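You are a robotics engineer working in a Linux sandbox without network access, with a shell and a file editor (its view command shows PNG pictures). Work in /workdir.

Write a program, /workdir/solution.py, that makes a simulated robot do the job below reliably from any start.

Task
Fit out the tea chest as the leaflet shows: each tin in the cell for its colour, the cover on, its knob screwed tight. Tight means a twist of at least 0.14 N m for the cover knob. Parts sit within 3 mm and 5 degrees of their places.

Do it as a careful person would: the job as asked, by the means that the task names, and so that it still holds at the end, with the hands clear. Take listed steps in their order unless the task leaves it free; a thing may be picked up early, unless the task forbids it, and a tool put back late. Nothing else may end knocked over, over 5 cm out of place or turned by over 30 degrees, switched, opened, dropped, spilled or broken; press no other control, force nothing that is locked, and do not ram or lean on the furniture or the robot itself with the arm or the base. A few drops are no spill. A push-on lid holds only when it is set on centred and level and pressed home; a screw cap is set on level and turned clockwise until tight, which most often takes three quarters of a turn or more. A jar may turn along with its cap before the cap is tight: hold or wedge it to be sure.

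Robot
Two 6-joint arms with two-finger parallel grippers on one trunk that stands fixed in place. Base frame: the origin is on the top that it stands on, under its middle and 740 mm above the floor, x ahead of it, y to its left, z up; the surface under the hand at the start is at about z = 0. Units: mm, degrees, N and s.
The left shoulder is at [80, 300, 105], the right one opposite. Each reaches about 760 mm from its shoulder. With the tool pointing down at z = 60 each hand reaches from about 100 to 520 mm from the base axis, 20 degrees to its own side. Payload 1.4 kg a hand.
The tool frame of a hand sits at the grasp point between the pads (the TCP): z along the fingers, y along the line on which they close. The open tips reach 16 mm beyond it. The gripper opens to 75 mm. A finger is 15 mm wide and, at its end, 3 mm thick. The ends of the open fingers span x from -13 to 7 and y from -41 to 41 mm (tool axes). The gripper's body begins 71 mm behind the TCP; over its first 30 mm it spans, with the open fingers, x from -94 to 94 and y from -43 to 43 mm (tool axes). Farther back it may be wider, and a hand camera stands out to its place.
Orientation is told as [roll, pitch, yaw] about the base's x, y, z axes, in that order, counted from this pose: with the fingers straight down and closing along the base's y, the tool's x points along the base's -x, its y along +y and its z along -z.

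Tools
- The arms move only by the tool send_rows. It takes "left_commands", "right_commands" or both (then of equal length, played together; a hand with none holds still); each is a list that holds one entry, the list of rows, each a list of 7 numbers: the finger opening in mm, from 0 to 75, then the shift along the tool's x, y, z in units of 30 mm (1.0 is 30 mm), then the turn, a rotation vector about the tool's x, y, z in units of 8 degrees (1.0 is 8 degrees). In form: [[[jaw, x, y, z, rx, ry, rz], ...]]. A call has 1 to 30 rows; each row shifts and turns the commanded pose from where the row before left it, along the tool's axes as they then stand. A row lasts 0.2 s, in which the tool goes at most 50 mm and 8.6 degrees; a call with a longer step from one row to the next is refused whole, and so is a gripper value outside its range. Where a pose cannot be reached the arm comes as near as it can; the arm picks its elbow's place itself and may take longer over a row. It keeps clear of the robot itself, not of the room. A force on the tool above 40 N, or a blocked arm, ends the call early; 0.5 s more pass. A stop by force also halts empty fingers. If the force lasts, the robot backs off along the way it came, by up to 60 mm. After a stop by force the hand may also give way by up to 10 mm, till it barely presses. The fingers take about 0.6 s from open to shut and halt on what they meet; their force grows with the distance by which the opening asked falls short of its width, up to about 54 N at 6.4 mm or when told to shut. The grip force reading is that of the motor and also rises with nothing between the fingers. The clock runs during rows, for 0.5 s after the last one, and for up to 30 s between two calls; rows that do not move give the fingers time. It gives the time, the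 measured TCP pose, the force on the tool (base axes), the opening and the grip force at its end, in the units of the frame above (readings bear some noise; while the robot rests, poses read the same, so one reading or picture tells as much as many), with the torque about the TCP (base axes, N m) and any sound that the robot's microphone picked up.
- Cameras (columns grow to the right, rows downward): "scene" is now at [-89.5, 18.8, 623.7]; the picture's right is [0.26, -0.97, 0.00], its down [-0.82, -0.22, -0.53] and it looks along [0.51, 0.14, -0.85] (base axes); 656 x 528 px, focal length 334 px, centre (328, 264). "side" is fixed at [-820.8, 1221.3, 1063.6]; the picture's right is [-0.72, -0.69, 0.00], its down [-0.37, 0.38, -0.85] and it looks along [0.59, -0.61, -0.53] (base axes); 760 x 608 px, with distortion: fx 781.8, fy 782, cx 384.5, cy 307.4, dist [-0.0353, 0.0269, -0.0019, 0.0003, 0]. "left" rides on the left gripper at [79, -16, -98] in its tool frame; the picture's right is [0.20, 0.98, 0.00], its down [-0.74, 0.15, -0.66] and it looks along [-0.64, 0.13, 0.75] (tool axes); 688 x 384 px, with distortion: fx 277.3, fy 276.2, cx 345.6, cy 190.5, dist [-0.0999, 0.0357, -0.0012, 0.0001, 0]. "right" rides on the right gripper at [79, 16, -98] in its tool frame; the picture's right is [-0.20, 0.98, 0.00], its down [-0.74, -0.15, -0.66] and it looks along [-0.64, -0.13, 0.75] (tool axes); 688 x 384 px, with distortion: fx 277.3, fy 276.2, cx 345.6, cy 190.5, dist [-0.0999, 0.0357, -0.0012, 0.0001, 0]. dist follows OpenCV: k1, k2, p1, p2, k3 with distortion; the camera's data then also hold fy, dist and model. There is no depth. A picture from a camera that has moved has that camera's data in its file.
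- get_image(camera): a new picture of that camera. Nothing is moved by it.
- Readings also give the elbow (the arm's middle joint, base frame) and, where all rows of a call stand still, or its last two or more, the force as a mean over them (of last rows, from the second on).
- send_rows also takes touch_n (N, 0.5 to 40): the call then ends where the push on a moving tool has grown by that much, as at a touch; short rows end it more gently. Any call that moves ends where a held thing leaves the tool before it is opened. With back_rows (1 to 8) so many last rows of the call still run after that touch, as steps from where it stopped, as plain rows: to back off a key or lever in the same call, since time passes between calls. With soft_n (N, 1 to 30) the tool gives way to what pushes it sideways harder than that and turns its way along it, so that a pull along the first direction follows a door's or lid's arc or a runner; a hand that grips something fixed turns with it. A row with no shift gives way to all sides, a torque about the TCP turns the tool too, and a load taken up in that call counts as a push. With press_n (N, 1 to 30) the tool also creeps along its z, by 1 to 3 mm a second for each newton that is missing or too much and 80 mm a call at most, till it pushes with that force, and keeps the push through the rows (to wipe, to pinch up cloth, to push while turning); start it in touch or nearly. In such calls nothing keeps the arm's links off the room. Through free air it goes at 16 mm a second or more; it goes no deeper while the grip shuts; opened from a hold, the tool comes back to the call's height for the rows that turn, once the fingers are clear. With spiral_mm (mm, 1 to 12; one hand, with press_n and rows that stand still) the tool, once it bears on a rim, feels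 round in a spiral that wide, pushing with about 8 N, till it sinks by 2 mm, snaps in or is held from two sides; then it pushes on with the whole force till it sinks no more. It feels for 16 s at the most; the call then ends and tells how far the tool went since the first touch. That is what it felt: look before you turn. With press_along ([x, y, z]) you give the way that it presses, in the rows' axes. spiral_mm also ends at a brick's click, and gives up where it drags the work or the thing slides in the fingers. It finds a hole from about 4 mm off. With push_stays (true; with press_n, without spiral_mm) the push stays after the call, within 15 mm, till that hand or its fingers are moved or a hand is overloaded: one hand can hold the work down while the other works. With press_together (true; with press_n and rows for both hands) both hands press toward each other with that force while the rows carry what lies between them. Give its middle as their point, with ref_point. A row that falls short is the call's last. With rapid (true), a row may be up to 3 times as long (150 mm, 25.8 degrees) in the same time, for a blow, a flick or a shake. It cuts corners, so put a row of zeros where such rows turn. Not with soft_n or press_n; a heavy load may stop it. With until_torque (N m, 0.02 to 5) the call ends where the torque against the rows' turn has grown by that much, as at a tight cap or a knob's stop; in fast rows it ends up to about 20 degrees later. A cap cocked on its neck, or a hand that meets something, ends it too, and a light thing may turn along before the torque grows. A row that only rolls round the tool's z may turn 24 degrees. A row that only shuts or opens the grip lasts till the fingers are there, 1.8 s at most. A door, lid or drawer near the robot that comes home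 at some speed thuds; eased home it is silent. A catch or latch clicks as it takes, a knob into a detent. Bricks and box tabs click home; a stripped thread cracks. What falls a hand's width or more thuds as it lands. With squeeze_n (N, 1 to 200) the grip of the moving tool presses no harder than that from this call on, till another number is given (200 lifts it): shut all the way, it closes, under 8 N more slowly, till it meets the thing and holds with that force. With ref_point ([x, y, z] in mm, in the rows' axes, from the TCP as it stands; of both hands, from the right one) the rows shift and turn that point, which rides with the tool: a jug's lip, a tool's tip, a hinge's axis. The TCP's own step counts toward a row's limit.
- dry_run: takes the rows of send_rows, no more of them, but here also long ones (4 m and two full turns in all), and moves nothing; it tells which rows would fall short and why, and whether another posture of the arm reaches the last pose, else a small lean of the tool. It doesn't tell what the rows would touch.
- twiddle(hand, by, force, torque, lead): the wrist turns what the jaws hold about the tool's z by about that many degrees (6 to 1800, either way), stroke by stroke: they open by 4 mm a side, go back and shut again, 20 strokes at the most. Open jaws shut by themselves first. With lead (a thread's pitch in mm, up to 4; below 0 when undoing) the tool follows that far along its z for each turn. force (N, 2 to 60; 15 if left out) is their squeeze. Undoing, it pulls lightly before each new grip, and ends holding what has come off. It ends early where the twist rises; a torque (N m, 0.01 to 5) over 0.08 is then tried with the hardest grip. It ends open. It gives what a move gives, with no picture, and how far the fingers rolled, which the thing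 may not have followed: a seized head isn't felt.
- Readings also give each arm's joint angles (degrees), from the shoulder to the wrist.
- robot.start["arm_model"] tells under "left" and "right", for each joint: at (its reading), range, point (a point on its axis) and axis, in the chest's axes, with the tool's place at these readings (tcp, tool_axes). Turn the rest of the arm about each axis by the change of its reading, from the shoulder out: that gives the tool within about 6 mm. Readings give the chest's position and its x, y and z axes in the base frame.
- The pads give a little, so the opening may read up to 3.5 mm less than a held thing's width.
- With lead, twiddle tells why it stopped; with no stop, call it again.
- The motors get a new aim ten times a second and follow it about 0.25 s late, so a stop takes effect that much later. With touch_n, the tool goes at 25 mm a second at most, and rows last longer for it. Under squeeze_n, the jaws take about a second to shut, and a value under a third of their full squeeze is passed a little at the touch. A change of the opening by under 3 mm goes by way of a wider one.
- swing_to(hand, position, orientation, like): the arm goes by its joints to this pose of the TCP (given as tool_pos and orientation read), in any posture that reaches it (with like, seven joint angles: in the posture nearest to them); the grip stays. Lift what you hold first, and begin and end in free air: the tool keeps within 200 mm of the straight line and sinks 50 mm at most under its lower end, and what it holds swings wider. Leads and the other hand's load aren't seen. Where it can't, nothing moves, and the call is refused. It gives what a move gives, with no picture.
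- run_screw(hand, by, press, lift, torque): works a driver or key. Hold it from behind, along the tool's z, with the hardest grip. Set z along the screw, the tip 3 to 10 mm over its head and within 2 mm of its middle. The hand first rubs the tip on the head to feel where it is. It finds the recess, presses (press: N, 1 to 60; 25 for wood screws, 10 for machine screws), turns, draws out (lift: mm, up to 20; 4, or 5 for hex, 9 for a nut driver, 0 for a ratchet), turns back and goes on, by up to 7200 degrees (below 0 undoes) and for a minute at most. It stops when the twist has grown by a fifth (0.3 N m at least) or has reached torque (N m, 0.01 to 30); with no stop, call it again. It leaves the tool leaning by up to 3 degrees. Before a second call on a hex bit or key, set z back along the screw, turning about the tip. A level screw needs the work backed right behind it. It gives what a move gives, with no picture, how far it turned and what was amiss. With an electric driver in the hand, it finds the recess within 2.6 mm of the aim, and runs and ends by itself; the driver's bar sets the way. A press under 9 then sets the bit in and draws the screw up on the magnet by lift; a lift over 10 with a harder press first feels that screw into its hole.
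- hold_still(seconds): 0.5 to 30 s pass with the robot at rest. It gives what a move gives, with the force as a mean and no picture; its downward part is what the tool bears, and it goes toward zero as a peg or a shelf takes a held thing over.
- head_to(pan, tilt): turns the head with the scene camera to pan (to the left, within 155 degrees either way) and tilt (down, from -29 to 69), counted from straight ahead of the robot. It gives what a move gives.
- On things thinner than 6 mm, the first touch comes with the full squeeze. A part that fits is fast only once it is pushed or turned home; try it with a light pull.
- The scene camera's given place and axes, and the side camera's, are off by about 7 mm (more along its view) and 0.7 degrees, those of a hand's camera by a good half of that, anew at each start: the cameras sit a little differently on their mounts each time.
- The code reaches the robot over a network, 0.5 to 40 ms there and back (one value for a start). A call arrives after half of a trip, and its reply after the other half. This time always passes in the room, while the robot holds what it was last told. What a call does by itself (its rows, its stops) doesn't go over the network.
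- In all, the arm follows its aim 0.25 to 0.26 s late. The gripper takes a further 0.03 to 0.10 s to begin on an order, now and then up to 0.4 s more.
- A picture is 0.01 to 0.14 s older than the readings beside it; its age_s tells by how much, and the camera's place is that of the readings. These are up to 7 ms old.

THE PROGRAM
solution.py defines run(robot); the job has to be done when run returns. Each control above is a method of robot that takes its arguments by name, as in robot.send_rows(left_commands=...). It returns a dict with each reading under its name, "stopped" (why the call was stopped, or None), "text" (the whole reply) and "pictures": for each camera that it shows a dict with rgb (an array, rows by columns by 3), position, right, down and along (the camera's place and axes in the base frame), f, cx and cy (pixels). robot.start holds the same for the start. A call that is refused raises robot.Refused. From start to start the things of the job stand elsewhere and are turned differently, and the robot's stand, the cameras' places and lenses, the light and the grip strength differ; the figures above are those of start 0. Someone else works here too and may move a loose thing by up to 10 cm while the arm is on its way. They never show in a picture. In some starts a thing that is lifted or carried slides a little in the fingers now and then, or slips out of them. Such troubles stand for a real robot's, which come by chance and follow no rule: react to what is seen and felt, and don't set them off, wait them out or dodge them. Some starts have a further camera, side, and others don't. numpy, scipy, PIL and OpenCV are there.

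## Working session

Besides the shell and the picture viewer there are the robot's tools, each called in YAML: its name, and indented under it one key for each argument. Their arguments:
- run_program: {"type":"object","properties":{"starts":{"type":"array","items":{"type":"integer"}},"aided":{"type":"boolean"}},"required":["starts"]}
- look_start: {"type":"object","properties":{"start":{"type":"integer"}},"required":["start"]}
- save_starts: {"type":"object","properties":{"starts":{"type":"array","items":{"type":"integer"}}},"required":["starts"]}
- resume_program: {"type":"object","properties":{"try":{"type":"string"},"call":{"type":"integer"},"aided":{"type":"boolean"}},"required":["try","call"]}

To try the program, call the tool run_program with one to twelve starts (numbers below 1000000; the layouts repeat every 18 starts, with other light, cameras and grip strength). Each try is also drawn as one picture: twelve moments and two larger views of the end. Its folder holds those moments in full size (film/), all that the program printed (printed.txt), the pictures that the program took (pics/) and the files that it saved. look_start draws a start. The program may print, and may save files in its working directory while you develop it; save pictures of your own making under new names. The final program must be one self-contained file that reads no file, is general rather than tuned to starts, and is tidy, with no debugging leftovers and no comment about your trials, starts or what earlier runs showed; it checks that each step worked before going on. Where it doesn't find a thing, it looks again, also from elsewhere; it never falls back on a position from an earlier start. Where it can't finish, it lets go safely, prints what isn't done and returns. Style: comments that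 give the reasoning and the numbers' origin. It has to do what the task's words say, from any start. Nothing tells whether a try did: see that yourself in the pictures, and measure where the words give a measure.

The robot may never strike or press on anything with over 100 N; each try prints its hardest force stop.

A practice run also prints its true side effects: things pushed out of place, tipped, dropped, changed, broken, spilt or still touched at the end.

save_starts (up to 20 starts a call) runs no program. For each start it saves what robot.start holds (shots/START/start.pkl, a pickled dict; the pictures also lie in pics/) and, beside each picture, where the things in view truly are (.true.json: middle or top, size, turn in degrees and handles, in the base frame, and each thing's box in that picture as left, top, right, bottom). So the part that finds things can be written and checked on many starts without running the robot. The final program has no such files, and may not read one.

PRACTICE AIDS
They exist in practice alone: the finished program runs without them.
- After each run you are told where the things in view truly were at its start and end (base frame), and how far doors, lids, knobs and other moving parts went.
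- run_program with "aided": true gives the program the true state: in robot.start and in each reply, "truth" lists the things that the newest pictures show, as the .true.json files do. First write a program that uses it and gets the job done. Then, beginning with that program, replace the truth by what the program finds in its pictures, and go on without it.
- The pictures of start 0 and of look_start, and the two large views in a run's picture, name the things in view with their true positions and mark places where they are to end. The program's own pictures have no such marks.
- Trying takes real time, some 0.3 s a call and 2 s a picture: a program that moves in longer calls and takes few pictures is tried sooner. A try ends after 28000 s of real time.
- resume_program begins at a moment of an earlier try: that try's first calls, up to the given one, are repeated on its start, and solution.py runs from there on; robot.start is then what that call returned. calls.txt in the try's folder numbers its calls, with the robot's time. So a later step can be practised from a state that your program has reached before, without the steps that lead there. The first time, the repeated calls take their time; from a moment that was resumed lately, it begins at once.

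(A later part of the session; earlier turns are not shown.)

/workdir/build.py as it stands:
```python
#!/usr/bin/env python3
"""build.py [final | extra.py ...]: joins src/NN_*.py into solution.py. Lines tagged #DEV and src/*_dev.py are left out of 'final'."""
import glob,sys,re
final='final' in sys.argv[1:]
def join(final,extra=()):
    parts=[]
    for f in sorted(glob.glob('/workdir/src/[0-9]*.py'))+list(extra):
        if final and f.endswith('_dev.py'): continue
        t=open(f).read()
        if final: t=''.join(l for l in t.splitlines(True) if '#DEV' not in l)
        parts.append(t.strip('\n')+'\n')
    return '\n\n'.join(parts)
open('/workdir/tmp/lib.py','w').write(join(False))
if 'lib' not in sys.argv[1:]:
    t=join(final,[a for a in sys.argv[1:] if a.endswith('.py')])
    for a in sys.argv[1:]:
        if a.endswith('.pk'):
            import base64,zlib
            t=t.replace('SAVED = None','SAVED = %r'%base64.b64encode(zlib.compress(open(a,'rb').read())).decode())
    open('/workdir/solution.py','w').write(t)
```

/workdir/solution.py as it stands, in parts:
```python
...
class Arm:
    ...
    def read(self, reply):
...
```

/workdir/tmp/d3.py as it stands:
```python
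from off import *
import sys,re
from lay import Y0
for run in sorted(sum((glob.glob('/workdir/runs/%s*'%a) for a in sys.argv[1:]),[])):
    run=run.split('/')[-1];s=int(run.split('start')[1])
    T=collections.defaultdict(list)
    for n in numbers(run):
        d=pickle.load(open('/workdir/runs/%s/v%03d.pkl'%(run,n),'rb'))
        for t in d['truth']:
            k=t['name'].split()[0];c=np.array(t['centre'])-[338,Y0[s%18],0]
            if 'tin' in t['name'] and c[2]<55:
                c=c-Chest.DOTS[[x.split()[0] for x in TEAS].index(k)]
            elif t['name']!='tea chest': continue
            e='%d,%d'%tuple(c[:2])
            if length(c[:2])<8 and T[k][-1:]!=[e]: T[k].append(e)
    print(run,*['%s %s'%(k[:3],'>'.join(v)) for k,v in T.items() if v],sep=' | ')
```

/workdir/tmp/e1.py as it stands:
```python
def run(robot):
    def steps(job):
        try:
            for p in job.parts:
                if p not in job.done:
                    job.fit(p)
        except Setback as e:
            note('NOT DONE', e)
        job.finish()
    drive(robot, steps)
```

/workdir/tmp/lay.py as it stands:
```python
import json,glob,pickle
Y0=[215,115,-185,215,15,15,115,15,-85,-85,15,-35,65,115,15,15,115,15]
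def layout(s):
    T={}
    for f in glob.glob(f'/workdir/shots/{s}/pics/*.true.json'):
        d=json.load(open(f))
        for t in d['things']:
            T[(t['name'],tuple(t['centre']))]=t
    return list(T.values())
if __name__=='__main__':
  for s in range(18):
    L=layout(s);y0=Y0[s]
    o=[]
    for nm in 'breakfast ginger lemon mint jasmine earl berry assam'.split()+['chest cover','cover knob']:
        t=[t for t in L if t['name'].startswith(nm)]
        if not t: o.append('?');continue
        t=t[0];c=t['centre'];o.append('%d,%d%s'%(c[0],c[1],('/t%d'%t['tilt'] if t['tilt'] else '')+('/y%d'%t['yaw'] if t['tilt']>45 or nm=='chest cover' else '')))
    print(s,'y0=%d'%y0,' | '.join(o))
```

```bash
cd /workdir && ./build.py tmp/e1.py && python3 -c "import ast;ast.parse(open('solution.py').read())"
```

```text
(no output)
```

run_program:
  starts: [22,37,44,39,42,45]
  aided: true

```text
start 22: the program ran to its end; ended at 1159 s after 770 calls; force stops 0; side effects: none; picture: runs/033_start22/film.png
truly, at the start (base frame, mm): long divider middle [478.0, 15.0, 27.0], turned -90.0 degrees; short divider middle [248.0, 315.0, 27.0], turned -90.0 degrees; short divider middle [293.0, 315.0, 27.0], turned -90.0 degrees; short divider middle [338.0, 315.0, 27.0], turned -90.0 degrees; breakfast tea tin middle [252.0, -454.0, 35.0], turned 116.0 degrees; ginger tea tin middle [248.0, -205.0, 43.0], turned -147.0 degrees; lemon tea tin middle [262.0, -359.0, 43.0], turned -37.0 degrees; mint tea tin middle [73.0, -116.0, 35.0], turned -175.0 degrees; jasmine tea tin middle [174.0, -160.0, 35.0], turned -28.0 degrees; earl grey tea tin middle [491.0, -151.0, 43.0], turned 75.0 degrees; berry tea tin middle [466.0, -349.0, 43.0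], turned 16.0 degrees; assam tea tin middle [353.0, -267.0, 43.0], turned -106.0 degrees; chest cover middle [443.0, 307.0, 56.0], turned -90.0 degrees; cover knob middle [159.0, -116.0, 16.0], turned 15.0 degrees; prep board middle [363.0, 15.0, 11.0], turned -90.0 degrees; tea chest middle [338.0, 15.0, 33.0], turned -90.0 degrees
truly, at the end (base frame, mm): long divider middle [338.0, 15.0, 37.0], turned -90.0 degrees; short divider middle [338.0, -41.0, 37.0], turned 0.0 degrees; short divider middle [338.0, 71.0, 37.0], turned 180.0 degrees; short divider middle [338.0, 15.0, 37.0], turned 0.0 degrees; breakfast tea tin middle [365.0, 99.0, 53.0], turned 70.0 degrees; ginger tea tin middle [366.0, 44.0, 53.0], turned -75.0 degrees; lemon tea tin middle [366.0, -14.0, 53.0], turned 17.0 degrees; mint tea tin middle [366.0, -69.0, 53.0], turned 75.0 degrees; jasmine tea tin middle [310.0, 98.0, 53.0], turned 43.0 degrees; earl grey tea tin middle [309.0, 44.0, 53.0], turned 107.0 degrees; berry tea tin middle [310.0, -15.0, 53.0], turned 148.0 degrees; assam tea tin middle [309.0, -69.0, 53.0], turned -65.0 degrees; chest cover middle [338.0, 16.0, 66.0], turned -90.0 degrees; cover knob middle [338.0, 16.0, 117.0], turned 55.0 degrees; tea chest middle [338.0, 15.0, 33.0], turned -90.0 degrees; prep board middle [363.0, 15.0, 11.0], turned -90.0 degrees

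start 37: the program ran to its end; ended at 1240 s after 800 calls; force stops 0; side effects: none; picture: runs/033_start37/film.png
truly, at the start (base frame, mm): long divider middle [478.0, 115.0, 27.0], turned -90.0 degrees; short divider middle [248.0, 415.0, 27.0], turned -90.0 degrees; short divider middle [293.0, 415.0, 27.0], turned -90.0 degrees; short divider middle [338.0, 415.0, 27.0], turned -90.0 degrees; breakfast tea tin middle [450.0, -247.0, 43.0], turned 13.0 degrees; ginger tea tin middle [185.0, 255.0, 40.0], turned -68.0 degrees; lemon tea tin middle [364.0, -136.0, 43.0], turned 100.0 degrees; mint tea tin middle [182.0, -133.0, 39.0], turned -102.0 degrees; jasmine tea tin middle [150.0, -319.0, 24.0], turned -82.0 degrees; earl grey tea tin middle [364.0, -377.0, 35.0], turned -32.0 degrees; berry tea tin middle [286.0, -241.0, 43.0], turned 87.0 degrees; assam tea tin middle [620.0, -171.0, 35.0], turned 86.0 degrees; chest cover middle [443.0, 407.0, 56.0], turned -90.0 degrees; cover knob middle [218.0, 53.0, 24.0], turned 63.0 degrees; sugar pot lid middle [255.0, 867.0, 15.0], turned -90.0 degrees; sugar pot middle [155.0, 867.0, 26.0], turned -125.0 degrees
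truly, at the end (base frame, mm): long divider middle [338.0, 115.0, 37.0], turned -90.0 degrees; short divider middle [338.0, 115.0, 37.0], turned -180.0 degrees; short divider middle [338.0, 171.0, 37.0], turned 180.0 degrees; short divider middle [338.0, 59.0, 37.0], turned -180.0 degrees; breakfast tea tin middle [366.0, 198.0, 53.0], turned 41.0 degrees; ginger tea tin middle [366.0, 143.0, 53.0], turned 0.0 degrees; lemon tea tin middle [364.0, 87.0, 53.0], turned 172.0 degrees; mint tea tin middle [365.0, 31.0, 53.0], turned -172.0 degrees; jasmine tea tin middle [309.0, 199.0, 53.0], turned 94.0 degrees; earl grey tea tin middle [311.0, 145.0, 53.0], turned 0.0 degrees; berry tea tin middle [309.0, 87.0, 53.0], turned 137.0 degrees; assam tea tin middle [310.0, 31.0, 53.0], turned 118.0 degrees; chest cover middle [338.0, 115.0, 66.0], turned -91.0 degrees; cover knob middle [338.0, 115.0, 117.0], turned 170.0 degrees; tea chest middle [338.0, 115.0, 33.0], turned -90.0 degrees; prep board middle [363.0, 115.0, 11.0], turned -90.0 degrees

start 44: the program ran to its end; ended at 1360 s after 867 calls; force stops 0; side effects: none; picture: runs/033_start44/film.png
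truly, at the start (base frame, mm): long divider middle [478.0, -85.0, 27.0], turned -90.0 degrees; short divider middle [248.0, 215.0, 27.0], turned -90.0 degrees; short divider middle [293.0, 215.0, 27.0], turned -90.0 degrees; short divider middle [338.0, 215.0, 27.0], turned -90.0 degrees; breakfast tea tin middle [156.0, -296.0, 35.0], turned 164.0 degrees; ginger tea tin middle [461.0, -277.0, 43.0], turned -85.0 degrees; lemon tea tin middle [352.0, -374.0, 43.0], turned -53.0 degrees; mint tea tin middle [368.0, -567.0, 24.0], turned -180.0 degrees; jasmine tea tin middle [182.0, -94.0, 39.0], turned -121.0 degrees; earl grey tea tin middle [567.0, -400.0, 24.0], turned -93.0 degrees; berry tea tin middle [445.0, -487.0, 43.0], turned 173.0 degrees; assam tea tin middle [122.0, -195.0, 35.0], turned 104.0 degrees; chest cover middle [534.0, 248.0, 55.0], turned 4.0 degrees; cover knob middle [205.0, 108.0, 24.0], turned -156.0 degrees; prep board middle [363.0, -85.0, 11.0], turned -90.0 degrees; tea chest middle [338.0, -85.0, 33.0], turned -90.0 degrees
truly, at the end (base frame, mm): long divider middle [338.0, -85.0, 37.0], turned -90.0 degrees; short divider middle [338.0, -86.0, 37.0], turned 0.0 degrees; short divider middle [338.0, -30.0, 37.0], turned 0.0 degrees; short divider middle [338.0, -141.0, 37.0], turned 0.0 degrees; breakfast tea tin middle [366.0, -1.0, 53.0], turned 154.0 degrees; ginger tea tin middle [367.0, -57.0, 53.0], turned -17.0 degrees; lemon tea tin middle [367.0, -113.0, 53.0], turned -16.0 degrees; mint tea tin middle [365.0, -169.0, 53.0], turned -8.0 degrees; jasmine tea tin middle [311.0, -1.0, 53.0], turned 40.0 degrees; earl grey tea tin middle [309.0, -57.0, 53.0], turned -162.0 degrees; berry tea tin middle [309.0, -113.0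, 53.0], turned 166.0 degrees; assam tea tin middle [310.0, -168.0, 53.0], turned -138.0 degrees; chest cover middle [338.0, -86.0, 66.0], turned -91.0 degrees; cover knob middle [338.0, -86.0, 117.0], turned -176.0 degrees; tea chest middle [338.0, -85.0, 33.0], turned -90.0 degrees; prep board middle [363.0, -85.0, 11.0], turned -90.0 degrees

start 39: the program ran to its end; ended at 1147 s after 737 calls; force stops 0; side effects: none; picture: runs/033_start39/film.png
truly, at the start (base frame, mm): long divider middle [478.0, 215.0, 27.0], turned -90.0 degrees; short divider middle [248.0, 515.0, 27.0], turned -90.0 degrees; short divider middle [293.0, 515.0, 27.0], turned -90.0 degrees; short divider middle [338.0, 515.0, 27.0], turned -90.0 degrees; breakfast tea tin middle [337.0, -200.0, 43.0], turned -178.0 degrees; ginger tea tin middle [336.0, -12.0, 43.0], turned 73.0 degrees; lemon tea tin middle [216.0, -55.0, 43.0], turned 54.0 degrees; mint tea tin middle [310.0, -106.0, 43.0], turned -126.0 degrees; jasmine tea tin middle [138.0, 28.0, 35.0], turned -27.0 degrees; earl grey tea tin middle [482.0, 15.0, 43.0], turned -95.0 degrees; berry tea tin middle [518.0, -138.0, 43.0], turned 101.0 degrees; assam tea tin middle [171.0, 272.0, 35.0], turned -84.0 degrees; chest cover middle [449.0, 578.0, 56.0], turned 105.0 degrees; cover knob middle [352.0, 387.0, 24.0], turned 136.0 degrees; tea chest middle [338.0, 215.0, 33.0], turned -90.0 degrees; prep board middle [363.0, 215.0, 11.0], turned -90.0 degrees
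truly, at the end (base frame, mm): long divider middle [338.0, 215.0, 37.0], turned -90.0 degrees; short divider middle [338.0, 159.0, 37.0], turned 180.0 degrees; short divider middle [338.0, 215.0, 37.0], turned 180.0 degrees; short divider middle [338.0, 271.0, 37.0], turned -180.0 degrees; breakfast tea tin middle [367.0, 298.0, 53.0], turned -171.0 degrees; ginger tea tin middle [365.0, 244.0, 53.0], turned 62.0 degrees; lemon tea tin middle [366.0, 187.0, 53.0], turned 52.0 degrees; mint tea tin middle [366.0, 131.0, 53.0], turned 133.0 degrees; jasmine tea tin middle [309.0, 298.0, 53.0], turned 30.0 degrees; earl grey tea tin middle [310.0, 244.0, 53.0], turned -126.0 degrees; berry tea tin middle [310.0, 187.0, 53.0], turned 135.0 degrees; assam tea tin middle [311.0, 133.0, 53.0], turned 123.0 degrees; chest cover middle [338.0, 215.0, 66.0], turned 89.0 degrees; cover knob middle [338.0, 215.0, 117.0], turned -106.0 degrees; tea chest middle [338.0, 215.0, 33.0], turned -90.0 degrees; prep board middle [363.0, 215.0, 11.0], turned -90.0 degrees

start 42: the program ran to its end; ended at 1163 s after 741 calls; force stops 0; side effects: none; picture: runs/033_start42/film.png
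truly, at the start (base frame, mm): long divider middle [478.0, 115.0, 27.0], turned -90.0 degrees; short divider middle [248.0, 415.0, 27.0], turned -90.0 degrees; short divider middle [293.0, 415.0, 27.0], turned -90.0 degrees; short divider middle [338.0, 415.0, 27.0], turned -90.0 degrees; breakfast tea tin middle [522.0, -164.0, 43.0], turned -96.0 degrees; ginger tea tin middle [229.0, -236.0, 43.0], turned 23.0 degrees; lemon tea tin middle [131.0, -139.0, 35.0], turned 176.0 degrees; mint tea tin middle [181.0, -23.0, 39.0], turned 118.0 degrees; jasmine tea tin middle [420.0, -113.0, 43.0], turned -119.0 degrees; earl grey tea tin middle [257.0, -341.0, 39.0], turned -58.0 degrees; berry tea tin middle [392.0, -341.0, 35.0], turned 85.0 degrees; assam tea tin middle [457.0, -238.0, 43.0], turned 57.0 degrees; chest cover middle [478.0, 471.0, 54.0], turned -93.0 degrees; cover knob middle [324.0, 515.0, 24.0], turned 24.0 degrees; sugar pot middle [155.0, 867.0, 26.0], turned -125.0 degrees; sugar pot lid middle [255.0, 867.0, 15.0], turned -90.0 degrees
truly, at the end (base frame, mm): long divider middle [338.0, 115.0, 37.0], turned -90.0 degrees; short divider middle [338.0, 59.0, 37.0], turned 180.0 degrees; short divider middle [338.0, 115.0, 37.0], turned 180.0 degrees; short divider middle [338.0, 171.0, 37.0], turned 180.0 degrees; breakfast tea tin middle [366.0, 200.0, 53.0], turned 16.0 degrees; ginger tea tin middle [365.0, 143.0, 53.0], turned 12.0 degrees; lemon tea tin middle [367.0, 87.0, 53.0], turned 89.0 degrees; mint tea tin middle [365.0, 32.0, 53.0], turned -116.0 degrees; jasmine tea tin middle [311.0, 199.0, 53.0], turned -79.0 degrees; earl grey tea tin middle [309.0, 143.0, 53.0], turned 78.0 degrees; berry tea tin middle [311.0, 86.0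, 53.0], turned 126.0 degrees; assam tea tin middle [309.0, 31.0, 53.0], turned 101.0 degrees; chest cover middle [338.0, 116.0, 66.0], turned -91.0 degrees; cover knob middle [338.0, 116.0, 117.0], turned -86.0 degrees; tea chest middle [338.0, 115.0, 33.0], turned -90.0 degrees; prep board middle [363.0, 115.0, 11.0], turned -90.0 degrees

start 45: the program ran to its end; ended at 1099 s after 729 calls; force stops 0; side effects: none; picture: runs/033_start45/film.png
truly, at the start (base frame, mm): long divider middle [478.0, -85.0, 27.0], turned -90.0 degrees; short divider middle [248.0, 215.0, 27.0], turned -90.0 degrees; short divider middle [293.0, 215.0, 27.0], turned -90.0 degrees; short divider middle [338.0, 215.0, 27.0], turned -90.0 degrees; breakfast tea tin middle [368.0, -411.0, 43.0], turned 14.0 degrees; ginger tea tin middle [211.0, -111.0, 43.0], turned -103.0 degrees; lemon tea tin middle [244.0, -284.0, 43.0], turned 93.0 degrees; mint tea tin middle [340.0, -331.0, 43.0], turned -88.0 degrees; jasmine tea tin middle [260.0, -555.0, 35.0], turned 55.0 degrees; earl grey tea tin middle [448.0, -280.0, 43.0], turned -80.0 degrees; berry tea tin middle [231.0, -476.0, 43.0], turned -88.0 degrees; assam tea tin middle [127.0, -141.0, 35.0], turned -95.0 degrees; chest cover middle [462.0, 291.0, 56.0], turned 72.0 degrees; cover knob middle [251.0, 314.0, 24.0], turned 123.0 degrees; tea chest middle [338.0, -85.0, 33.0], turned -90.0 degrees; prep board middle [363.0, -85.0, 11.0], turned -90.0 degrees
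truly, at the end (base frame, mm): long divider middle [337.0, -85.0, 37.0], turned -90.0 degrees; short divider middle [337.0, -85.0, 37.0], turned 0.0 degrees; short divider middle [337.0, -141.0, 37.0], turned 180.0 degrees; short divider middle [337.0, -29.0, 37.0], turned 0.0 degrees; breakfast tea tin middle [365.0, -1.0, 53.0], turned 114.0 degrees; ginger tea tin middle [365.0, -57.0, 53.0], turned -44.0 degrees; lemon tea tin middle [365.0, -113.0, 53.0], turned -158.0 degrees; mint tea tin middle [365.0, -169.0, 53.0], turned 81.0 degrees; jasmine tea tin middle [309.0, 0.0, 53.0], turned 140.0 degrees; earl grey tea tin middle [310.0, -56.0, 53.0], turned -103.0 degrees; berry tea tin middle [308.0, -113.0, 53.0], turned 86.0 degrees; assam tea tin middle [309.0, -169.0, 53.0], turned -165.0 degrees; chest cover middle [337.0, -85.0, 66.0], turned 89.0 degrees; cover knob middle [337.0, -85.0, 117.0], turned -160.0 degrees; tea chest middle [337.0, -85.0, 33.0], turned -90.0 degrees; prep board middle [363.0, -85.0, 11.0], turned -90.0 degrees
```

```bash
cd /workdir && ./sm 033 && grep -h "KNOB \|REFUSED\|tighten\|CENTRE" runs/033*/log.txt | cut -c1-200; cd tmp && OMP_NUM_THREADS=1 python3 d3.py 033 | tail -30
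```

```text
== 033_start22: [768 1156] knob real
[289 397] SETBACK the short divider 3 doesn't find its groove [([325, -50, 98], 180, 17), ([338, 70, 37], -180, 0), ([338, 15, 37], 0, 0)]
[292 399] SETBACK no hold brings the short divider 3 to its place [([325, -51, 143], -180, 18), ([338, 70, 37], -180, 0), ([338, 15, 37], 0, 0)]
[294 400] SETBACK no hold brings the short divider 3 to its place [([325, -51, 143], -180, 18), ([338, 70, 37], -180, 0), ([338, 15, 37], 0, 0)]
== 033_start37: [798 1237] knob real
== 033_start39: [735 1144] knob real
[612 881] REPLY send_rows stopped in row 1 (left hand): the held thing left the tool {'stopped in row 1 (left hand)': 'the held thing left the tool; t
[612 881] SETBACK the knob isn't where it was expected [([353, 388, 24], 137, 0)]
== 033_start42: [739 1160] knob real
[344 488] REPLY send_rows stopped in row 7 (left hand): the held thing left the tool {'stopped in row 7 (left hand)': 'the held thing left the tool; t
[344 488] SETBACK the breakfast tin isn't where it was expected [([365, 200, 53], 16, 0)]
[456 660] SETBACK the fingers don't get round the jasmine tin [([420, -113, 43], -119, 0)]
== 033_start44: [865 1357] knob real
[328 457] TRUTH moved breakfast tea tin [156, -296, 35] [161, -359, 35] 164 0
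[331 460] SETBACK the breakfast tin isn't where it was expected [([161, -359, 35], 164, 0)]
[503 724] confirm mint tin False [0. 0. 0. 0. 0. 0.]
== 033_start45: [727 1095] knob real
[148 201] TRUTH moved earl grey tea tin [448, -280, 43] [451, -361, 43] -81 0
[404 553] SETBACK the earl grey tin isn't where it was expected [([340, -331, 43], -88, 0)]
[380 523] CENTRE breakfast tin
[677 950] KNOB BEFORE [ 0.02 -0.89  6.19]
[763 1151]    tighten [0.39 0.51]
[768 1156] KNOB HEIGHT [-0.16 -0.78  0.78]
[593 863] CENTRE breakfast tin
[713 1033] KNOB BEFORE [-0.46 -0.19  7.08]
[793 1232]    tighten [0.23 0.23 0.23 0.25 0.27 0.25 0.3  0.26 0.28 0.3  0.49]
[798 1237] KNOB HEIGHT [-0.88  0.11  1.33]
[653 942] KNOB BEFORE [ 1.59 -0.19  6.34]
[730 1140]    tighten [0.2  0.4  0.53]
[735 1144] KNOB HEIGHT [ 0.83 -0.31  0.48]
[333 464] CENTRE breakfast tin
[656 949] KNOB BEFORE [-0.66  0.32  6.45]
[734 1156]    tighten [0.15 0.37 0.61]
[739 1160] KNOB HEIGHT [-0.69  0.45  0.55]
[784 1162] KNOB BEFORE [ 0.71 -0.08  6.16]
[860 1353]    tighten [0.21 0.44]
[865 1357] KNOB HEIGHT [0.46 0.89 0.71]
[635 880] KNOB BEFORE [0.16 0.9  6.19]
[722 1091]    tighten [0.21 0.24 0.22 0.23 0.27 0.23 0.37 0.64]
[727 1095] KNOB HEIGHT [-0.22  0.69  0.77]
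033_start22 | tea 0,0 | bre 2,-2>-2,0>-1,0 | gin 0,1 | lem 0,-1 | min -1,0>0,0 | jas 0,-1 | ear -1,0>-1,1 | ber -1,-2>0,-2 | ass -1,-1>-1,0
033_start37 | tea 0,0 | bre -1,-3>1,-2>-1,-1>0,-1 | gin -1,0>0,0 | lem -2,0 | min -1,0 | jas -1,-1>-1,0 | ear 0,1>1,2 | ber -1,-1>-1,0 | ass 0,0
033_start39 | tea 0,0 | bre 1,-1 | gin -2,0>-1,1 | lem 0,-1>0,0 | min 0,0 | jas -1,-1 | ear 0,0>0,1 | ber 0,0 | ass 1,1>1,2
033_start42 | tea 0,0 | bre 1,0>-1,1>0,1 | gin -1,0 | lem 1,0 | min 0,0>-1,1 | jas 0,0>1,0 | ear -1,0 | ber 1,-1 | ass -1,0
033_start44 | tea 0,0 | bre 0,1>0,0 | gin 1,0 | lem 1,0 | min -1,1>-1,0 | jas 1,-2>1,0 | ear -1,0 | ber -2,0>-1,0 | ass 0,1
033_start45 | tea 0,0>-1,0 | bre -1,-1>-1,0>-1,-1>-1,0 | gin -1,0 | lem -1,0 | min 0,0>-1,0 | jas -1,0>-1,1 | ear 0,1 | ber -2,-1>-2,0 | ass -1,0
```

```bash
cd /workdir && cp -r src tmp/src_033 && cat src/40_things.py
```

```text
# ---------------------------------------------------------------- the things
# Sizes are the parts' own, measured in calibrated pictures. A colour is given as ranges of
# hue, saturation and value in a balanced picture, in which the worktop has the value 0.65.

BOARD_TOP = 8.0
FLOOR, RIM = 10.0, 50.0  # of the chest, over its foot
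PITCH = 56.0             # from cell to cell


def within(values, low, high, soft):
    """1 inside a range, fading to 0 over a soft border."""
    return np.clip(1 + np.minimum(values - low, high - values) / soft, 0, 1)


def colour_match(hsv, colour):
    hues, saturations, values = colour
    match = within(hsv[..., 1], *saturations, 0.12) * within(np.log(hsv[..., 2] + 1e-3), *np.log(values), 0.35)
    if hues:
        off = (hsv[..., 0] - np.mean(hues) + 180) % 360 - 180
        match = match * within(np.abs(off), 0, np.ptp(hues) / 2, 3 + np.ptp(hues) / 4)
    return match.astype(np.float32)


def hold(point, pad, tilt, yaw=0):
    """The tool's pose in a part's axes: a point of the pads lies on a point of the part, and
    the hand comes from above, leaning toward its camera's side by the tilt."""
    return frame(point, spin(yaw * Z) @ spin(tilt * Y) @ spin(180 * X)) @ frame(-np.array(pad))


class Thing:
    """Something with a pose (None while that is unknown), a shape and a look."""

    solids = ()
    colour = None
    probes = None   # points that should show in that colour
    distinct = 0.7  # how firmly an outline must have another colour outside
    DOUBT = np.array([3, 3, 1, 0.7, 0.7, 2])  # of a pose that a search gives
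    ENOUGH = 0.45   # the merit from which a fit is believed
    SURE = 0.62     # and from which no other way of resting is tried
    HELD_DOUBT = np.array([2.5, 0.4, 2.5, 0.3, 2.5, 0.2])  # of its pose between the pads
    TILES = 8       # how many patches of the worktop a search tests
    footprint = np.zeros((1, 3))  # seen from above, none of it is over 30 mm from one of these
    margin = 0.0    # room to keep free around it
    last_seen = None  # where it was before it went missing

    def __init__(self, name, pose=None, solids=None):
        self.name, self.pose = name, pose
        if solids:
            self.solids = solids

    @property
    def opaque(self):
        return self.solids

    @property
    def place(self):
        return self.pose[:3, 3]

    def distance(self, points):
        local = carry(inverse(self.pose), points)
        return np.min([solid.distance(local) for solid in self.solids], 0) - self.margin

    def hides(self, eye, points, grow):
        back = inverse(self.pose)
        eye, points = carry(back, eye), carry(back, points)
        return np.any([solid.hides(eye, points, grow) for solid in self.opaque
                       if solid.distance(eye) > 10], 0)  # a camera doesn't see its own housing

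    def skin(self):
        return np.vstack([solid.skin() for solid in self.solids])

    def clashes(self, pose, other):
        """Whether, at a pose, this thing would take up room that another one fills."""
        twin = Thing(self.name, pose, self.solids)
        return min(other.distance(carry(pose, self.core())).min(),
                   twin.distance(carry(other.pose, other.core())).min()) < 12

    def core(self):
        """Points well inside, for where a pose is only roughly known."""
        return np.vstack([Solid(solid.middle, np.maximum(solid.half - 16, 0.1), solid.is_round).skin(10)
                          for solid in self.solids])

    def marks(self, eye):
        return np.vstack([box_marks(solid, eye) for solid in self.solids])

    def facing_marks(self, eye):
        """The marks that the thing itself doesn't hide from an eye."""
        rows = self.marks(eye)
        for solid in self.opaque:
            rows = rows[~solid.hides(eye, rows[:, :3], -0.4)]
        return rows

    def likeness(self, view, colour=None):
        """For each pixel, how much it looks like this thing, from 0 to 1."""
        colour = colour or self.colour
        if colour not in view.matches:
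            view.matches[colour] = colour_match(view.hsv, colour)
        return view.matches[colour]

    def probe(self, view, points):
        return sample(self.likeness(view), view.project(points))

    def stances(self):
        """The poses at the origin in which it may be set down for a while."""
        return []

    def upsets(self):
        """The poses in which it can rest at the origin, other than upright."""
        return []

    def leanings(self):
        """The attitudes that it may have when it has fallen on or against something."""
        return []

    def variants(self, pose, ground):
        """What a rough pose over a point of the ground may stand for: guesses for a close
        fit, each with its doubt and a handicap."""
        return [(pose, self.DOUBT, 0)]

    def frailty(self, hold):
        """What a hold adds to the awkwardness of a move by being less sure than the others."""
        return 0

    def openings(self, hold):
        """The least and the greatest opening with which a hold is taken or left."""
        return self.LOOSE, self.WIDE

    def twins(self, pose):
        """The poses in which it would fill the same room."""
        return [pose, nudged(pose, [0, 0, 0, 0, 0, 180])]

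    def twin_like(self, pose, model):
        return min(self.twins(pose), key=lambda twin: length(change_between(model, twin)[3:]))

    def turn_between(self, a, b):
        return length(change_between(a, self.twin_like(b, a))[3:])

    def is_near(self, a, b, shift, turn):
        return length(a[:3, 3] - b[:3, 3]) < shift and self.turn_between(a, b) < turn


# The teas and their colours in the leaflet's order, which is that of the chest's cells.
TEAS = {"breakfast": ((2, 15), (0.5, 1), (0.15, 1.2)), "ginger": ((22, 33), (0.62, 1), (0.25, 1.3)),
        "lemon": ((40, 54), (0.45, 1), (0.2, 1.3)), "mint": ((80, 140), (0.24, 1), (0.08, 0.9)),
        "jasmine": (None, (0, 0.18), (0.3, 1.4)), "earl grey": ((200, 228), (0.35, 1), (0.1, 1)),
        "berry": ((262, 305), (0.25, 1), (0.08, 0.9)), "assam": (None, (0, 0.35), (0.01, 0.26))}


class Chest(Thing):
    """Its origin is the middle of its foot; x points to the back row, y to the red end.
    Once a divider or a tin is in, it counts as a piece of the chest."""

    PLINTH = Solid((0, 0, 5), (72, 128, 5))
    WALLS = (*[Solid((58.5 * s, 0, 30), (4.5, 119, 20)) for s in (1, -1)],
             *[Solid((0, 114.5 * s, 30), (63, 4.5, 20)) for s in (1, -1)])
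    # Its edges are rounded, so it shows about a millimetre less at top and foot.
    SHOWN = tuple(Solid(solid.middle, solid.half - Z) for solid in (PLINTH, *WALLS))
    # Each cell's floor has a dot of its tea's colour.
    DOTS = np.array([[PITCH * row, PITCH * (1.5 - cell), FLOOR] for row in (0.5, -0.5) for cell in range(4)])
    DOT_RADIUS = 15.7
    colour = ((15, 35), (0.28, 0.9), (0.04, 0.55))

    def __init__(self):
        super().__init__("tea chest")
        self.contents, self.probes = {}, self.DOTS.copy()

    @property
    def solids(self):
        return (self.PLINTH, *self.WALLS, *self.contents.values())

    @property
    def opaque(self):
        return (*self.SHOWN, *self.contents.values())

    def rests(self):
        return [frame(axes=spin(yaw * Z)) for yaw in range(-30, 31, 5)]

    def probe(self, view, points):
        pixels = view.project(points)
        return np.stack([sample(self.likeness(view, colour), pixels[..., cell, :])
                         for cell, colour in enumerate(TEAS.values())], -1)

    def marks(self, eye):
        rows = [ring_marks(dot, self.DOT_RADIUS, LIGHT_INSIDE, 20) for dot in self.DOTS]
        rows += [ring_marks(piece.middle + 35 * Z, Tin.RING, ANY_LINE, 16) if piece.is_round
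                 else box_marks(piece, eye, LIGHT_INSIDE) for piece in self.contents.values()]
        walls = box_marks(Solid((0, 0, 30), (62.9, 118.9, 19.1)), eye)
        # Where the walls stand before the plinth, wood meets wood and shows no edge.
        walls = walls[~self.PLINTH.hides(eye, eye + 3 * (walls[:, :3] - eye), 1.5)]
        return np.vstack(rows + [walls, box_marks(self.SHOWN[0], eye)])

    def encloses(self, point):
        """Whether a point lies between its walls, seen from above."""
        return (np.abs(carry(inverse(self.pose), point)[:2]) < [PITCH, 2 * PITCH]).all()

    def take_in(self, part):
        shape, place = part.solids[0], carry(inverse(self.pose), part.place)
        if shape.is_round:  # a tin has 2 mm of play in its cell; a divider has hardly any
            self.contents[part] = Solid((*place[:2], part.home[2, 3]), shape.half, is_round=True)
            self.probes[part.cell, 2] = FLOOR + 70
        else:
            self.contents[part] = Solid(part.home[:3, 3], np.abs(part.home[:3, :3]) @ shape.half)
        part.pose = None

    def single_out(self, part):
        part.pose = self.pose @ frame(self.contents.pop(part).middle, part.home[:3, :3])


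class Divider(Thing):
    """Its origin is its middle; x runs along it, z is up when it stands in the chest."""

    colour = ((28, 42), (0.18, 0.62), (0.2, 1.0))
    HALF_HEIGHT = 19.0
    DOUBT = np.array([4.5, 3, 1, 0.7, 0.7, 2])
    TILES = 50
    WIDE, LOOSE = 28.0, 16.0
    ABOVE, WEIGHT = 52.0, 0.15

    def __init__(self, slot):
        """Slot 0 runs along the chest, slots 1 to 3 across it."""
        self.half = 57.5 if slot else 113.5
        super().__init__("short divider %d" % slot if slot else "long divider",
                         solids=[Solid((0, 0, 0), (self.half, 2, self.HALF_HEIGHT))])
        self.home = (frame((0, PITCH * (2 - slot), FLOOR + self.HALF_HEIGHT)) if slot
                     else frame((FLOOR + self.HALF_HEIGHT) * Z, spin(90 * Z)))
        self.probes = np.linspace((-self.half + 4, 0, 12), (self.half - 4, 0, 12), 8)
        self.rails = [Solid((0, 6 * s, -12), (0.6 * self.half, 3, 7)) for s in (1, -1)]  # while in its rack

    @property
    def opaque(self):
        return [*self.solids, *self.rails]

    def rests(self):
        return [frame(self.HALF_HEIGHT * Z, spin(yaw * Z)) for yaw in range(80, 101, 5)]

    def clashes(self, pose, other):
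        return other.name != "rack" and super().clashes(pose, other)

    def holds(self):
        # Between the notches, the tips 15 mm under the top edge and so 9 mm over the rails.
        return [hold((x, 0, 4), (0, 0, TIP), tilt) for x in (34, 88) if x < self.half
                for tilt in range(-10, 41, 5)]

    def marks(self, eye):
        return box_marks(self.solids[0], eye, gap=3.0)


class Turned(Thing):
    """A round thing. Its origin is its middle; z points to its top."""

    profile = ()
    DOUBT = np.array([3, 3, 2, 5, 5, 0.01])  # it may lean on the board's edge
    HELD_DOUBT = np.array([2.5, 1.5, 2.5, 2.5, 2.5, 0.2])  # the pads touch it in two spots only

    def skin(self):
        return np.vstack([radius * circle(12) + z * Z for radius, z in self.profile])

    def resting(self, slant, yaw):
        """Its pose on level ground at the origin."""
        angle = math.radians(slant)
        height = (np.array(self.profile) @ [math.sin(angle), -math.cos(angle)]).max()
        return frame(height * Z, spin(yaw * Z) @ spin(slant * Y))

    def rests(self):
        return [self.resting(0, 0)]

    def stances(self):
        return self.rests()

    def upsets(self):
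        return [self.resting(90, yaw) for yaw in range(0, 360, 24)] + [self.resting(180, 0)]

    def leanings(self):
        return [frame(axes=spin(yaw * Z) @ spin(slant * Y))
                for slant, count in zip(range(0, 181, 30), (1, 6, 10, 12, 10, 6, 1))
                for yaw in np.arange(count) * 360 / count]

    def variants(self, pose, ground):
        """One view tells little of its slant and height, so it is taken to rest on level
        ground unless it fits much better otherwise. It may also be the other way round."""
        variants = []
        for way, handicap in ((pose, 0), (pose @ frame(axes=spin(180 * Y)), 0.14)):
            variants.append((way, self.DOUBT, handicap + 0.08))
            slant = 90 * round(angle_between(way[:3, 2], Z) / 90)
            level = frame(ground) @ self.resting(slant, heading(way[:3, 2]))
            if self.is_near(level, way, 14, 25):
                doubt = np.array([[3, 3, 1.2], [0.6, 0.6, 5]]) @ np.abs(level[:3, :3])
                variants.append((level, doubt.ravel(), handicap))
        return variants

    def twins(self, pose):
        level = self.twin_like(pose, frame(axes=spin(heading(pose[:3, 2]) * Z)))
        return [nudged(level, [0, 0, 0, 0, 0, yaw]) for yaw in range(0, 360, 10)]

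    def twin_like(self, pose, model):
        axis = pose[:3, 2]
        x = unit(np.cross(model[:3, 1], axis) + 1e-6)
        return frame(pose[:3, 3], np.array([x, np.cross(axis, x), axis]).T)

    def turn_between(self, a, b):
        return angle_between(a[:3, 2], b[:3, 2])


class Tin(Turned):
    solids = (Solid((0, 0, 0), (24, 24, 35), is_round=True),)
    opaque = (Solid((0, 0, 0), (23.5, 23.5, 34), is_round=True),)
    profile = ((22.6, -35), (23.9, -33.7), (23.9, 33.8), (22.7, 35))
    probes = np.vstack([16 * circle(3, z, z + 360) + z * Z for z in (-27, 0, 27)])
    WIDE, LOOSE = 70.0, 55.0
    ABOVE, WEIGHT = 50.0, 0.7
    RING = 19.5

    def __init__(self, tea):
        super().__init__(tea + " tin")
        self.colour, self.cell = TEAS[tea], list(TEAS).index(tea)
        self.home = frame(Chest.DOTS[self.cell] + 35 * Z)
        if tea == "jasmine":
            self.distinct = 0.0  # white on white
        if self.colour[0] is None:
            self.TILES = 200  # black and white are everywhere

    def holds(self):
        """By its top, the tips 18 mm down the 30 that stand proud of the chest. A lying tin
        can also be taken by its middle or its foot, or, where its sides are hemmed in, by its ends."""
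        sideways = [(26, 70), (26, 90), (0, 60), (0, 75), (0, 90), (0, 105), (0, 120), (0, 130),
                    *[(-27, tilt) for tilt in (90, 105, 120, 130, 140, 160, 180)]]
        return ([hold((33 - abs(tilt) / 6) * Z, -2 * X, tilt) for tilt in range(-55, 60, 5)]
                + [hold((36.5 - tilt / 6) * Z, -6 * X, tilt) for tilt in range(0, 50, 5)]
                + [hold(height * Z, 5 * Z, sense * tilt) for height, tilt in sideways for sense in (1, -1)]
                + [hold(31 * end * Z, 11 * Z, sense * (90 - end * slant))
                   for slant in range(15, 41, 5) for end in (1, -1) for sense in (1, -1)]
                + [frame(axes=spin(90 * sense * X)) @ hold(5 * Z, 5 * Z, 0) for sense in (1, -1)])

    def frailty(self, hold):
        # Between its ends the pads have no room to spare, and on its rim they have little of it.
        if hold[2, 2] < -0.68:
            return 1.0 * (hold[0, 3] > 3)
        return 10 * (abs(hold[2, 1]) > 0.7) + 6 * (abs(hold[2, 3]) > 33.5)

    def openings(self, hold):
        return (OPEN, OPEN) if abs(hold[2, 1]) > 0.7 else (self.LOOSE, self.WIDE)

    def marks(self, eye):
        """Its outline, the gold band, and the ring printed on its lid, unless that is seen edge-on."""
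        ring = ring_marks(35 * Z, self.RING, ANY_LINE, 30 * (angle_between(eye - 35 * Z, Z) < 70))
        return np.vstack([turned_marks(self.profile, eye, 3.5), ring_marks(20.8 * Z, 23.9, ANY_LINE, 44), ring])


class Knob(Turned):
    solids = (Solid((0, 0, 7), (15, 15, 9), is_round=True), Solid((0, 0, -9), (9, 9, 7), is_round=True))
    opaque = (Solid((0, 0, 7.5), (15, 15, 3.5), is_round=True),)
    profile = ((8.9, -16), (9.3, -4.2), (14.9, 1.8), (14.9, 12.8), (10.4, 16))
    colour = ((16, 32), (0.25, 0.75), (0.08, 0.7))
    probes = np.vstack([10 * circle(5) + 8 * Z, -8 * Z])
    SURE = 1.0
    WIDE, LOOSE = 56.0, 44.0
    ABOVE, WEIGHT = 30.0, 0.1
    home = frame((FLOOR + 82.6 + 16) * Z)

    def holds(self):
        """By its head, or by its stem if that points up."""
        return ([hold(7 * Z, 9 * Z, tilt) for tilt in (*range(-60, 61, 5), -105, -90, -75, 75, 90, 105)]
                + [hold(-10 * Z, 11 * Z, tilt) for tilt in range(120, 241, 5)])

    def marks(self, eye):
        return turned_marks(self.profile, eye, 2.0)


class Cover(Thing):
    """Its origin is the middle of its open underside; its axes are the chest's."""

    solids = (Solid((0, 0, 39.5), (67.5, 123.5, 39.5)), Solid((0, 0, 87), (8, 8, 8), is_round=True))
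    opaque = (Solid((0, 0, 81), (15, 15, 1.5), is_round=True),)
    colour = ((34, 50), (0.45, 1), (0.2, 1.2))  # of the brass plate under the stud
    probes = 10 * circle(6) + 82 * Z
    PLATE = ((16, 79.1), (16, 81.6), (15, 82.6))
    footprint = np.mgrid[-46:47:46, -102:103:34, 0:1].reshape(3, -1).T
    WIDE, LOOSE = 30.0, 24.0
    ABOVE, WEIGHT = 82.0, 3.2
    HELD_DOUBT = np.array([1.5, 1.5, 1.5, 2, 2, 2])
    home = frame(FLOOR * Z)
    # The brown edging round its foot is all that shows clearly of the clear box.
    EDGING = (*[Solid((65.8 * s, 0, 2.6), (1.9, 120, 1.95)) for s in (1, -1)],
              *[Solid((0, 121.7 * s, 2.6), (64, 1.9, 1.95)) for s in (1, -1)])

    def rests(self):
        return [frame(axes=spin(yaw * Z)) for yaw in range(0, 180, 4)]

    def stances(self):
        return [frame(axes=spin(yaw * Z)) for yaw in range(0, 180, 45)]

    def holds(self):
        # By the stud, the tips just over the plate.
        return [hold(88.5 * Z, (2, 0, 12), tilt, yaw) for tilt in range(0, 41, 5) for yaw in range(0, 180, 10)]

    def marks(self, eye):
        rows = [box_marks(strip, eye, DARK_INSIDE, 8.0) for strip in self.EDGING]
        lengthwise = [row[np.abs(row[:, 3:6]) @ strip.half > 10] for row, strip in zip(rows, self.EDGING)]
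        return np.vstack([turned_marks(self.PLATE, eye, 2.0)] + lengthwise)
```

```bash
cd /workdir && cat src/10_geometry.py src/20_kinematics.py src/42_hand.py
```

```text
# ---------------------------------------------------------------- geometry

X, Y, Z = np.eye(3)


def spin(vector):
    """The rotation matrix of a rotation vector given in degrees."""
    return cv2.Rodrigues(np.radians(np.asarray(vector, float)))[0]


def spin_of(matrix):
    """The rotation vector of a matrix, in degrees."""
    sine = np.array([matrix[2, 1] - matrix[1, 2], matrix[0, 2] - matrix[2, 0],
                     matrix[1, 0] - matrix[0, 1]]) / 2
    if length(sine) < 1e-3 and np.trace(matrix) > 0:  # OpenCV rounds tiny turns to zero
        return np.degrees(sine)
    return np.degrees(cv2.Rodrigues(np.ascontiguousarray(matrix))[0].ravel())


def length(vector):
    return np.sqrt(np.einsum("...i,...i->...", vector, vector))


def unit(vector):
    vector = np.asarray(vector, float)
    return vector / (length(vector)[..., None] + 1e-12)


def heading(vector):
    return math.degrees(math.atan2(vector[1], vector[0]))


def angle_between(a, b):
    return math.degrees(math.acos(np.clip(unit(a) @ unit(b), -1, 1)))


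def frame(position=(0, 0, 0), axes=None):
    pose = np.eye(4)
    pose[:3, 3] = position
    if axes is not None:
        pose[:3, :3] = axes
    return pose


def inverse(pose):
    return frame(-pose[:3, 3] @ pose[:3, :3], pose[:3, :3].T)


def carry(pose, points):
    """Points given in a pose's own axes, in the axes that the pose is given in."""
    return np.asarray(points, float) @ pose[:3, :3].T + pose[:3, 3]


def nudged(pose, change):
    """A pose after a shift and a turn (six numbers), both in its own axes."""
    return pose @ frame(change[:3], spin(change[3:6]))


def change_between(a, b):
    """The change that nudges pose a into pose b."""
    step = inverse(a) @ b
    return np.r_[step[:3, 3], spin_of(step[:3, :3])]


def raised(pose, height):
    return frame(height * Z) @ pose


def drawn_off(tool, distance):
    """A tool's pose moved upward in the plane of its pads, the way that it leaves a hold."""
    return frame(distance * unit(Z - tool[2, 1] * tool[:3, 1])) @ tool


def circle(count, first=0.0, last=360.0):
    """Unit vectors in the x-y plane, spread evenly over an arc."""
    angles = np.radians(first + (last - first) * (np.arange(count) + 0.5) / count)
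    return np.c_[np.cos(angles), np.sin(angles), np.zeros(count)]


class Solid:
    """A box, or a cylinder along z, given by its middle and its half sizes."""

    def __init__(self, middle, half, is_round=False):
        self.middle = np.array(middle, float)
        self.half = np.array(half, float)
        self.is_round = is_round

    def distance(self, points):
        """How far points are from the surface; negative inside."""
        local = np.abs(points - self.middle)
        if self.is_round:
            over = np.stack([np.hypot(local[..., 0], local[..., 1]) - self.half[0],
                             local[..., 2] - self.half[2]], -1)
        else:
            over = local - self.half
        return length(np.maximum(over, 0)) + np.minimum(over.max(-1), 0)

    def hides(self, eye, points, grow):
        """Whether the solid, grown on all sides, cuts the lines from an eye to points."""
        start, way, half = eye - self.middle, points - eye + 1e-9, self.half + grow
        ends = np.array([(-half - start) / way, (half - start) / way])
        enter, leave = ends.min(0).max(-1), ends.max(0).min(-1)
        if self.is_round:
            square = (way[..., :2] ** 2).sum(-1)
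            nearest = -(way[..., :2] @ start[:2]) / square
            spread = nearest ** 2 - (start[:2] @ start[:2] - half[0] ** 2) / square
            spread = np.sqrt(np.maximum(spread, 0))
            enter, leave = np.maximum(enter, nearest - spread), np.minimum(leave, nearest + spread)
        return np.maximum(enter, 0) < np.minimum(leave, 1)

    def skin(self, gap=20.0):
        """Points on the surface, at most about a gap apart."""
        steps = [np.linspace(-1, 1, int(2 * half / gap) + 2) for half in self.half]
        if self.is_round:
            points = np.vstack([circle(12) + z * Z for z in steps[2]] + [Z, -Z])
        else:
            points = np.array(list(itertools.product(*steps)))
            points = points[np.abs(points).max(1) == 1]
        return self.middle + points * self.half


class Hull:
    """The convex solid around some corners."""

    def __init__(self, corners):
        self.corners = np.array(corners, float)
        self.faces = ConvexHull(self.corners).equations

    def distance(self, points):
        return (points @ self.faces[:, :3].T + self.faces[:, 3]).max(-1)

    def hides(self, eye, points, grow):
        rate = (points - eye) @ self.faces[:, :3].T + 1e-9
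        crossing = (grow - self.faces[:, :3] @ eye - self.faces[:, 3]) / rate
        return (np.where(rate < 0, crossing, 0).max(-1, initial=0)
                < np.where(rate > 0, crossing, 1).min(-1, initial=1))
# ---------------------------------------------------------------- the arm's build
# Link lengths and joint ranges are those of robot.start["arm_model"]. The right arm and
# hand mirror the left ones; side is 1 for left and -1 for right.

LOWEST = np.array([-148.0, -88, 2, -88, 2, -118])
HIGHEST = np.array([173.0, 118, 175, 88, 178, 118])
UPPER_ARM, FOREARM, WRIST = 264.0, np.array([245.0, 0, 60]), 74.0
WRIST_TO_TCP = np.array([44.0, 0, 166.3])  # in the tool's axes
TOOL_AHEAD = np.array([[0, 0, 1.0], [0, 1, 0], [-1, 0, 0]])
TOOL_DOWN = np.diag([-1.0, 1, -1])
REST = np.array([0.0, -40, 105, 75, 90, 0])  # the hand high and drawn in
SWEEP = np.array([7, 7, 6, 4, 3, 2.0])  # about how many mm the hand goes for a degree of each joint
STIFFNESS = np.radians([80, 80, 80, 10, 10, 10])  # of the joints, N m a degree, from force and lag
ROW_UNITS = np.array([30.0, 30, 30, 8, 8, 8])  # the mm and degrees that a 1 in a row stands for
OPEN, TIP = 75.0, 16.0  # the full opening; how far the tips reach beyond the TCP


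def shoulder(side):
    return np.array([60.0, 300.0 * side, 105.0])


def links(side, joints):
    """A point on each joint's axis, these axes, and the tool's pose."""
    hinges = (-side * Z, Y, Y, Y, side * Z, -side * X)
    reaches = (20 * X, UPPER_ARM * Z, FOREARM, WRIST * X, 0 * X, 0 * X)
    point, axes, points, directions = shoulder(side), np.eye(3), [], []
    for hinge, reach, angle in zip(hinges, reaches, joints - np.array([0, 0, 90, 0, 90, 0])):
        points.append(point)
        directions.append(axes @ hinge)
        axes = axes @ spin(hinge * angle)
        point = point + axes @ reach
    axes = axes @ TOOL_AHEAD
    return np.array(points), np.array(directions), frame(point + axes @ WRIST_TO_TCP, axes)


def tool_pose(side, joints):
    return links(side, joints)[2]


def levers(side, joints, point=None):
    """How far a point on the tool (the TCP if none) goes for one degree of each joint."""
    points, axes, tool = links(side, joints)
    return np.radians(np.cross(axes, (tool[:3, 3] if point is None else point) - points)).T


def joints_for(side, pose):
    """The elbow-up joint angles for a pose, whatever their ranges; None beyond reach."""
    wrist = carry(pose, -WRIST_TO_TCP) - shoulder(side)
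    swing = heading(wrist)
    rest = spin(-swing * Z) @ pose[:3, :3] @ TOOL_AHEAD.T  # pitch, then yaw, then roll
    pitch = (math.atan2(-rest[2, 0], rest[0, 0]) + math.pi / 2) % math.tau - math.pi / 2
    yaw = math.degrees(math.asin(np.clip(rest[1, 0], -1, 1)))
    roll = math.degrees(math.atan2(-rest[1, 2], rest[1, 1]))
    out = math.hypot(*wrist[:2]) - 20 - WRIST * math.cos(pitch)
    up = wrist[2] + WRIST * math.sin(pitch)
    fore = math.hypot(*FOREARM)
    cosine = (out ** 2 + up ** 2 - UPPER_ARM ** 2 - fore ** 2) / (2 * UPPER_ARM * fore)
    if abs(cosine) > 1:
        return None
    bend = math.acos(cosine)
    lift = math.degrees(math.atan2(out, up)
                        - math.atan2(fore * math.sin(bend), UPPER_ARM + fore * cosine))
    elbow = math.degrees(bend + math.atan2(FOREARM[2], FOREARM[0]))
    return np.array([-side * swing, lift, elbow, math.degrees(pitch) - lift - elbow + 90,
                     90 + side * yaw, -side * roll])


def leeway(joints):
    """How many degrees are left to the nearest end of a joint's range."""
    if joints is None:
        return -99.0
    # The elbow is straight at 14 degrees; near that, the arm can't follow a line.
    return min((joints - LOWEST).min(), (HIGHEST - joints).min(), joints[2] - 25)


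def load_torques(points, axes, tool, load):
    """The N m on each joint of a load, given as its middle in the tool's axes and its weight."""
    arms = carry(tool, load[:3]) - points
    return 1e-3 * load[3] * (arms[:, 0] * axes[:, 1] - arms[:, 1] * axes[:, 0])


def weight_torques(points, axes, tool):
    """The N m that the links' weight puts on each joint. The masses are rough guesses for
    an arm of this size: they only shape the sag, whose size is fitted."""
    middles = np.array([points[1], points[1:3].mean(0), points[2:4].mean(0), points[4],
                        points[4] + 20 * tool[:3, 2], points[4] + tool[:3, :3] @ [15, 0, 70]])
    masses = np.triu(np.tile([0.1, 1.4, 1.0, 0.45, 0.35, 0.7], (6, 1)))
    moments = masses @ middles - masses.sum(1)[:, None] * points
    return 9.81e-3 * (moments[:, 0] * axes[:, 1] - moments[:, 1] * axes[:, 0])


def camera_mount(side):
    """The hand camera's stated pose in the tool's axes."""
    axes = np.array([[0.2027 * side, 0.9792, 0], [-0.7387, 0.153 * side, -0.6564],
                     [-0.6428, 0.1329 * side, 0.7544]]).T
    return frame([78.6, -16.3 * side, -98.0], spin(spin_of(axes)))
@functools.cache
def hand_shape(side, opening):
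    """The hand's solids, and points on its skin, in the tool's axes."""
    # A finger is a wedge. At each of these z it spans x from..to and is so thick.
    sections = ((TIP, -8, 6, 3), (-14, -33, 7, 7), (-41, -62, 8, 18), (-53, -97, 8, 23), (-73, -97, 8, 23))
    solids, skin = [], []
    for finger in (1, -1):
        rings = np.array([[(x, finger * (opening / 2 + y), z)
                           for x, y in ((far, 0), (near, 0), (far, thick / 2), (near, thick), (far / 2, thick),
                                        (far / 3, thick), (far / 6, thick), (0.75 * far, 0.75 * thick))]
                          for z, far, near, thick in sections])
        for ring, following, count, dots in zip(rings, rings[1:], (9, 3, 2, 1), (5, 8, 8, 8)):
            solids.append(Hull(np.vstack([ring[:5], following[:5]])))
            skin += list(np.linspace(ring[:dots], following[:dots], count, endpoint=False))
    body = [Solid((-45, 0, -86), (52, 44, 15)),
            Solid((-44, 0, -135), (33, 33, 35), is_round=True),  # the grip's motor
            Solid((86, -17 * side, -99), (18, 18, 16)),          # the camera
            Solid((30, -10 * side, -111), (40, 10, 10))]         # its stalk
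    return solids + body, np.vstack(skin + [solid.skin(37) for solid in body])


class Hand(Thing):
    """The gripper; its pose is the tool's."""

    # The fingers' outline as the hand's own camera sees it, y counted outward from the pad:
    # two corners along the pad's far edge, then three along the finger's back.
    OUTLINES = {1: ((-7.6, 0, 15.7), (-40.9, 0, -30), (7.2, 1.55, 14.1), (7.8, 6.0, -13.8), (8.7, 18.4, -46.2)),
                -1: ((-9.6, 0, 14.8), (-34.0, 0, -30), (7.85, 2.05, 13.1), (7.9, 6.9, -14.2), (8.0, 19.9, -45.6))}
    colour = (None, (0, 1), (0.001, 0.4))

    def __init__(self, side, opening, pose):
        solids, self.points = hand_shape(side, round(opening))
        super().__init__("hand", pose, solids)
        self.side, self.opening = side, opening

    def facing_marks(self, eye):
        rows = []
        for finger, corners in self.OUTLINES.items():
            out = finger * self.side
            corners = (np.array(corners) + self.opening / 2 * Y) * [1, out, 1]
            for first, way in ((0, -out), (2, out), (3, out)):
                a, b = corners[first:first + 2]
                rows.append(line_marks(a + 0.06 * (b - a), b - 0.06 * (b - a), way * Y, DARK_INSIDE, 3.0))
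        return np.vstack(rows)


def rod(name, a, b, radius):
    """A cylinder from one point to another."""
    way = unit(b - a)
    across = unit(np.cross(way, [0.1, 1, 0.01]))
    pose = frame((a + b) / 2, np.array([across, np.cross(way, across), way]).T)
    return Thing(name, pose, [Solid((0, 0, 0), (radius, radius, length(b - a) / 2), is_round=True)])
```

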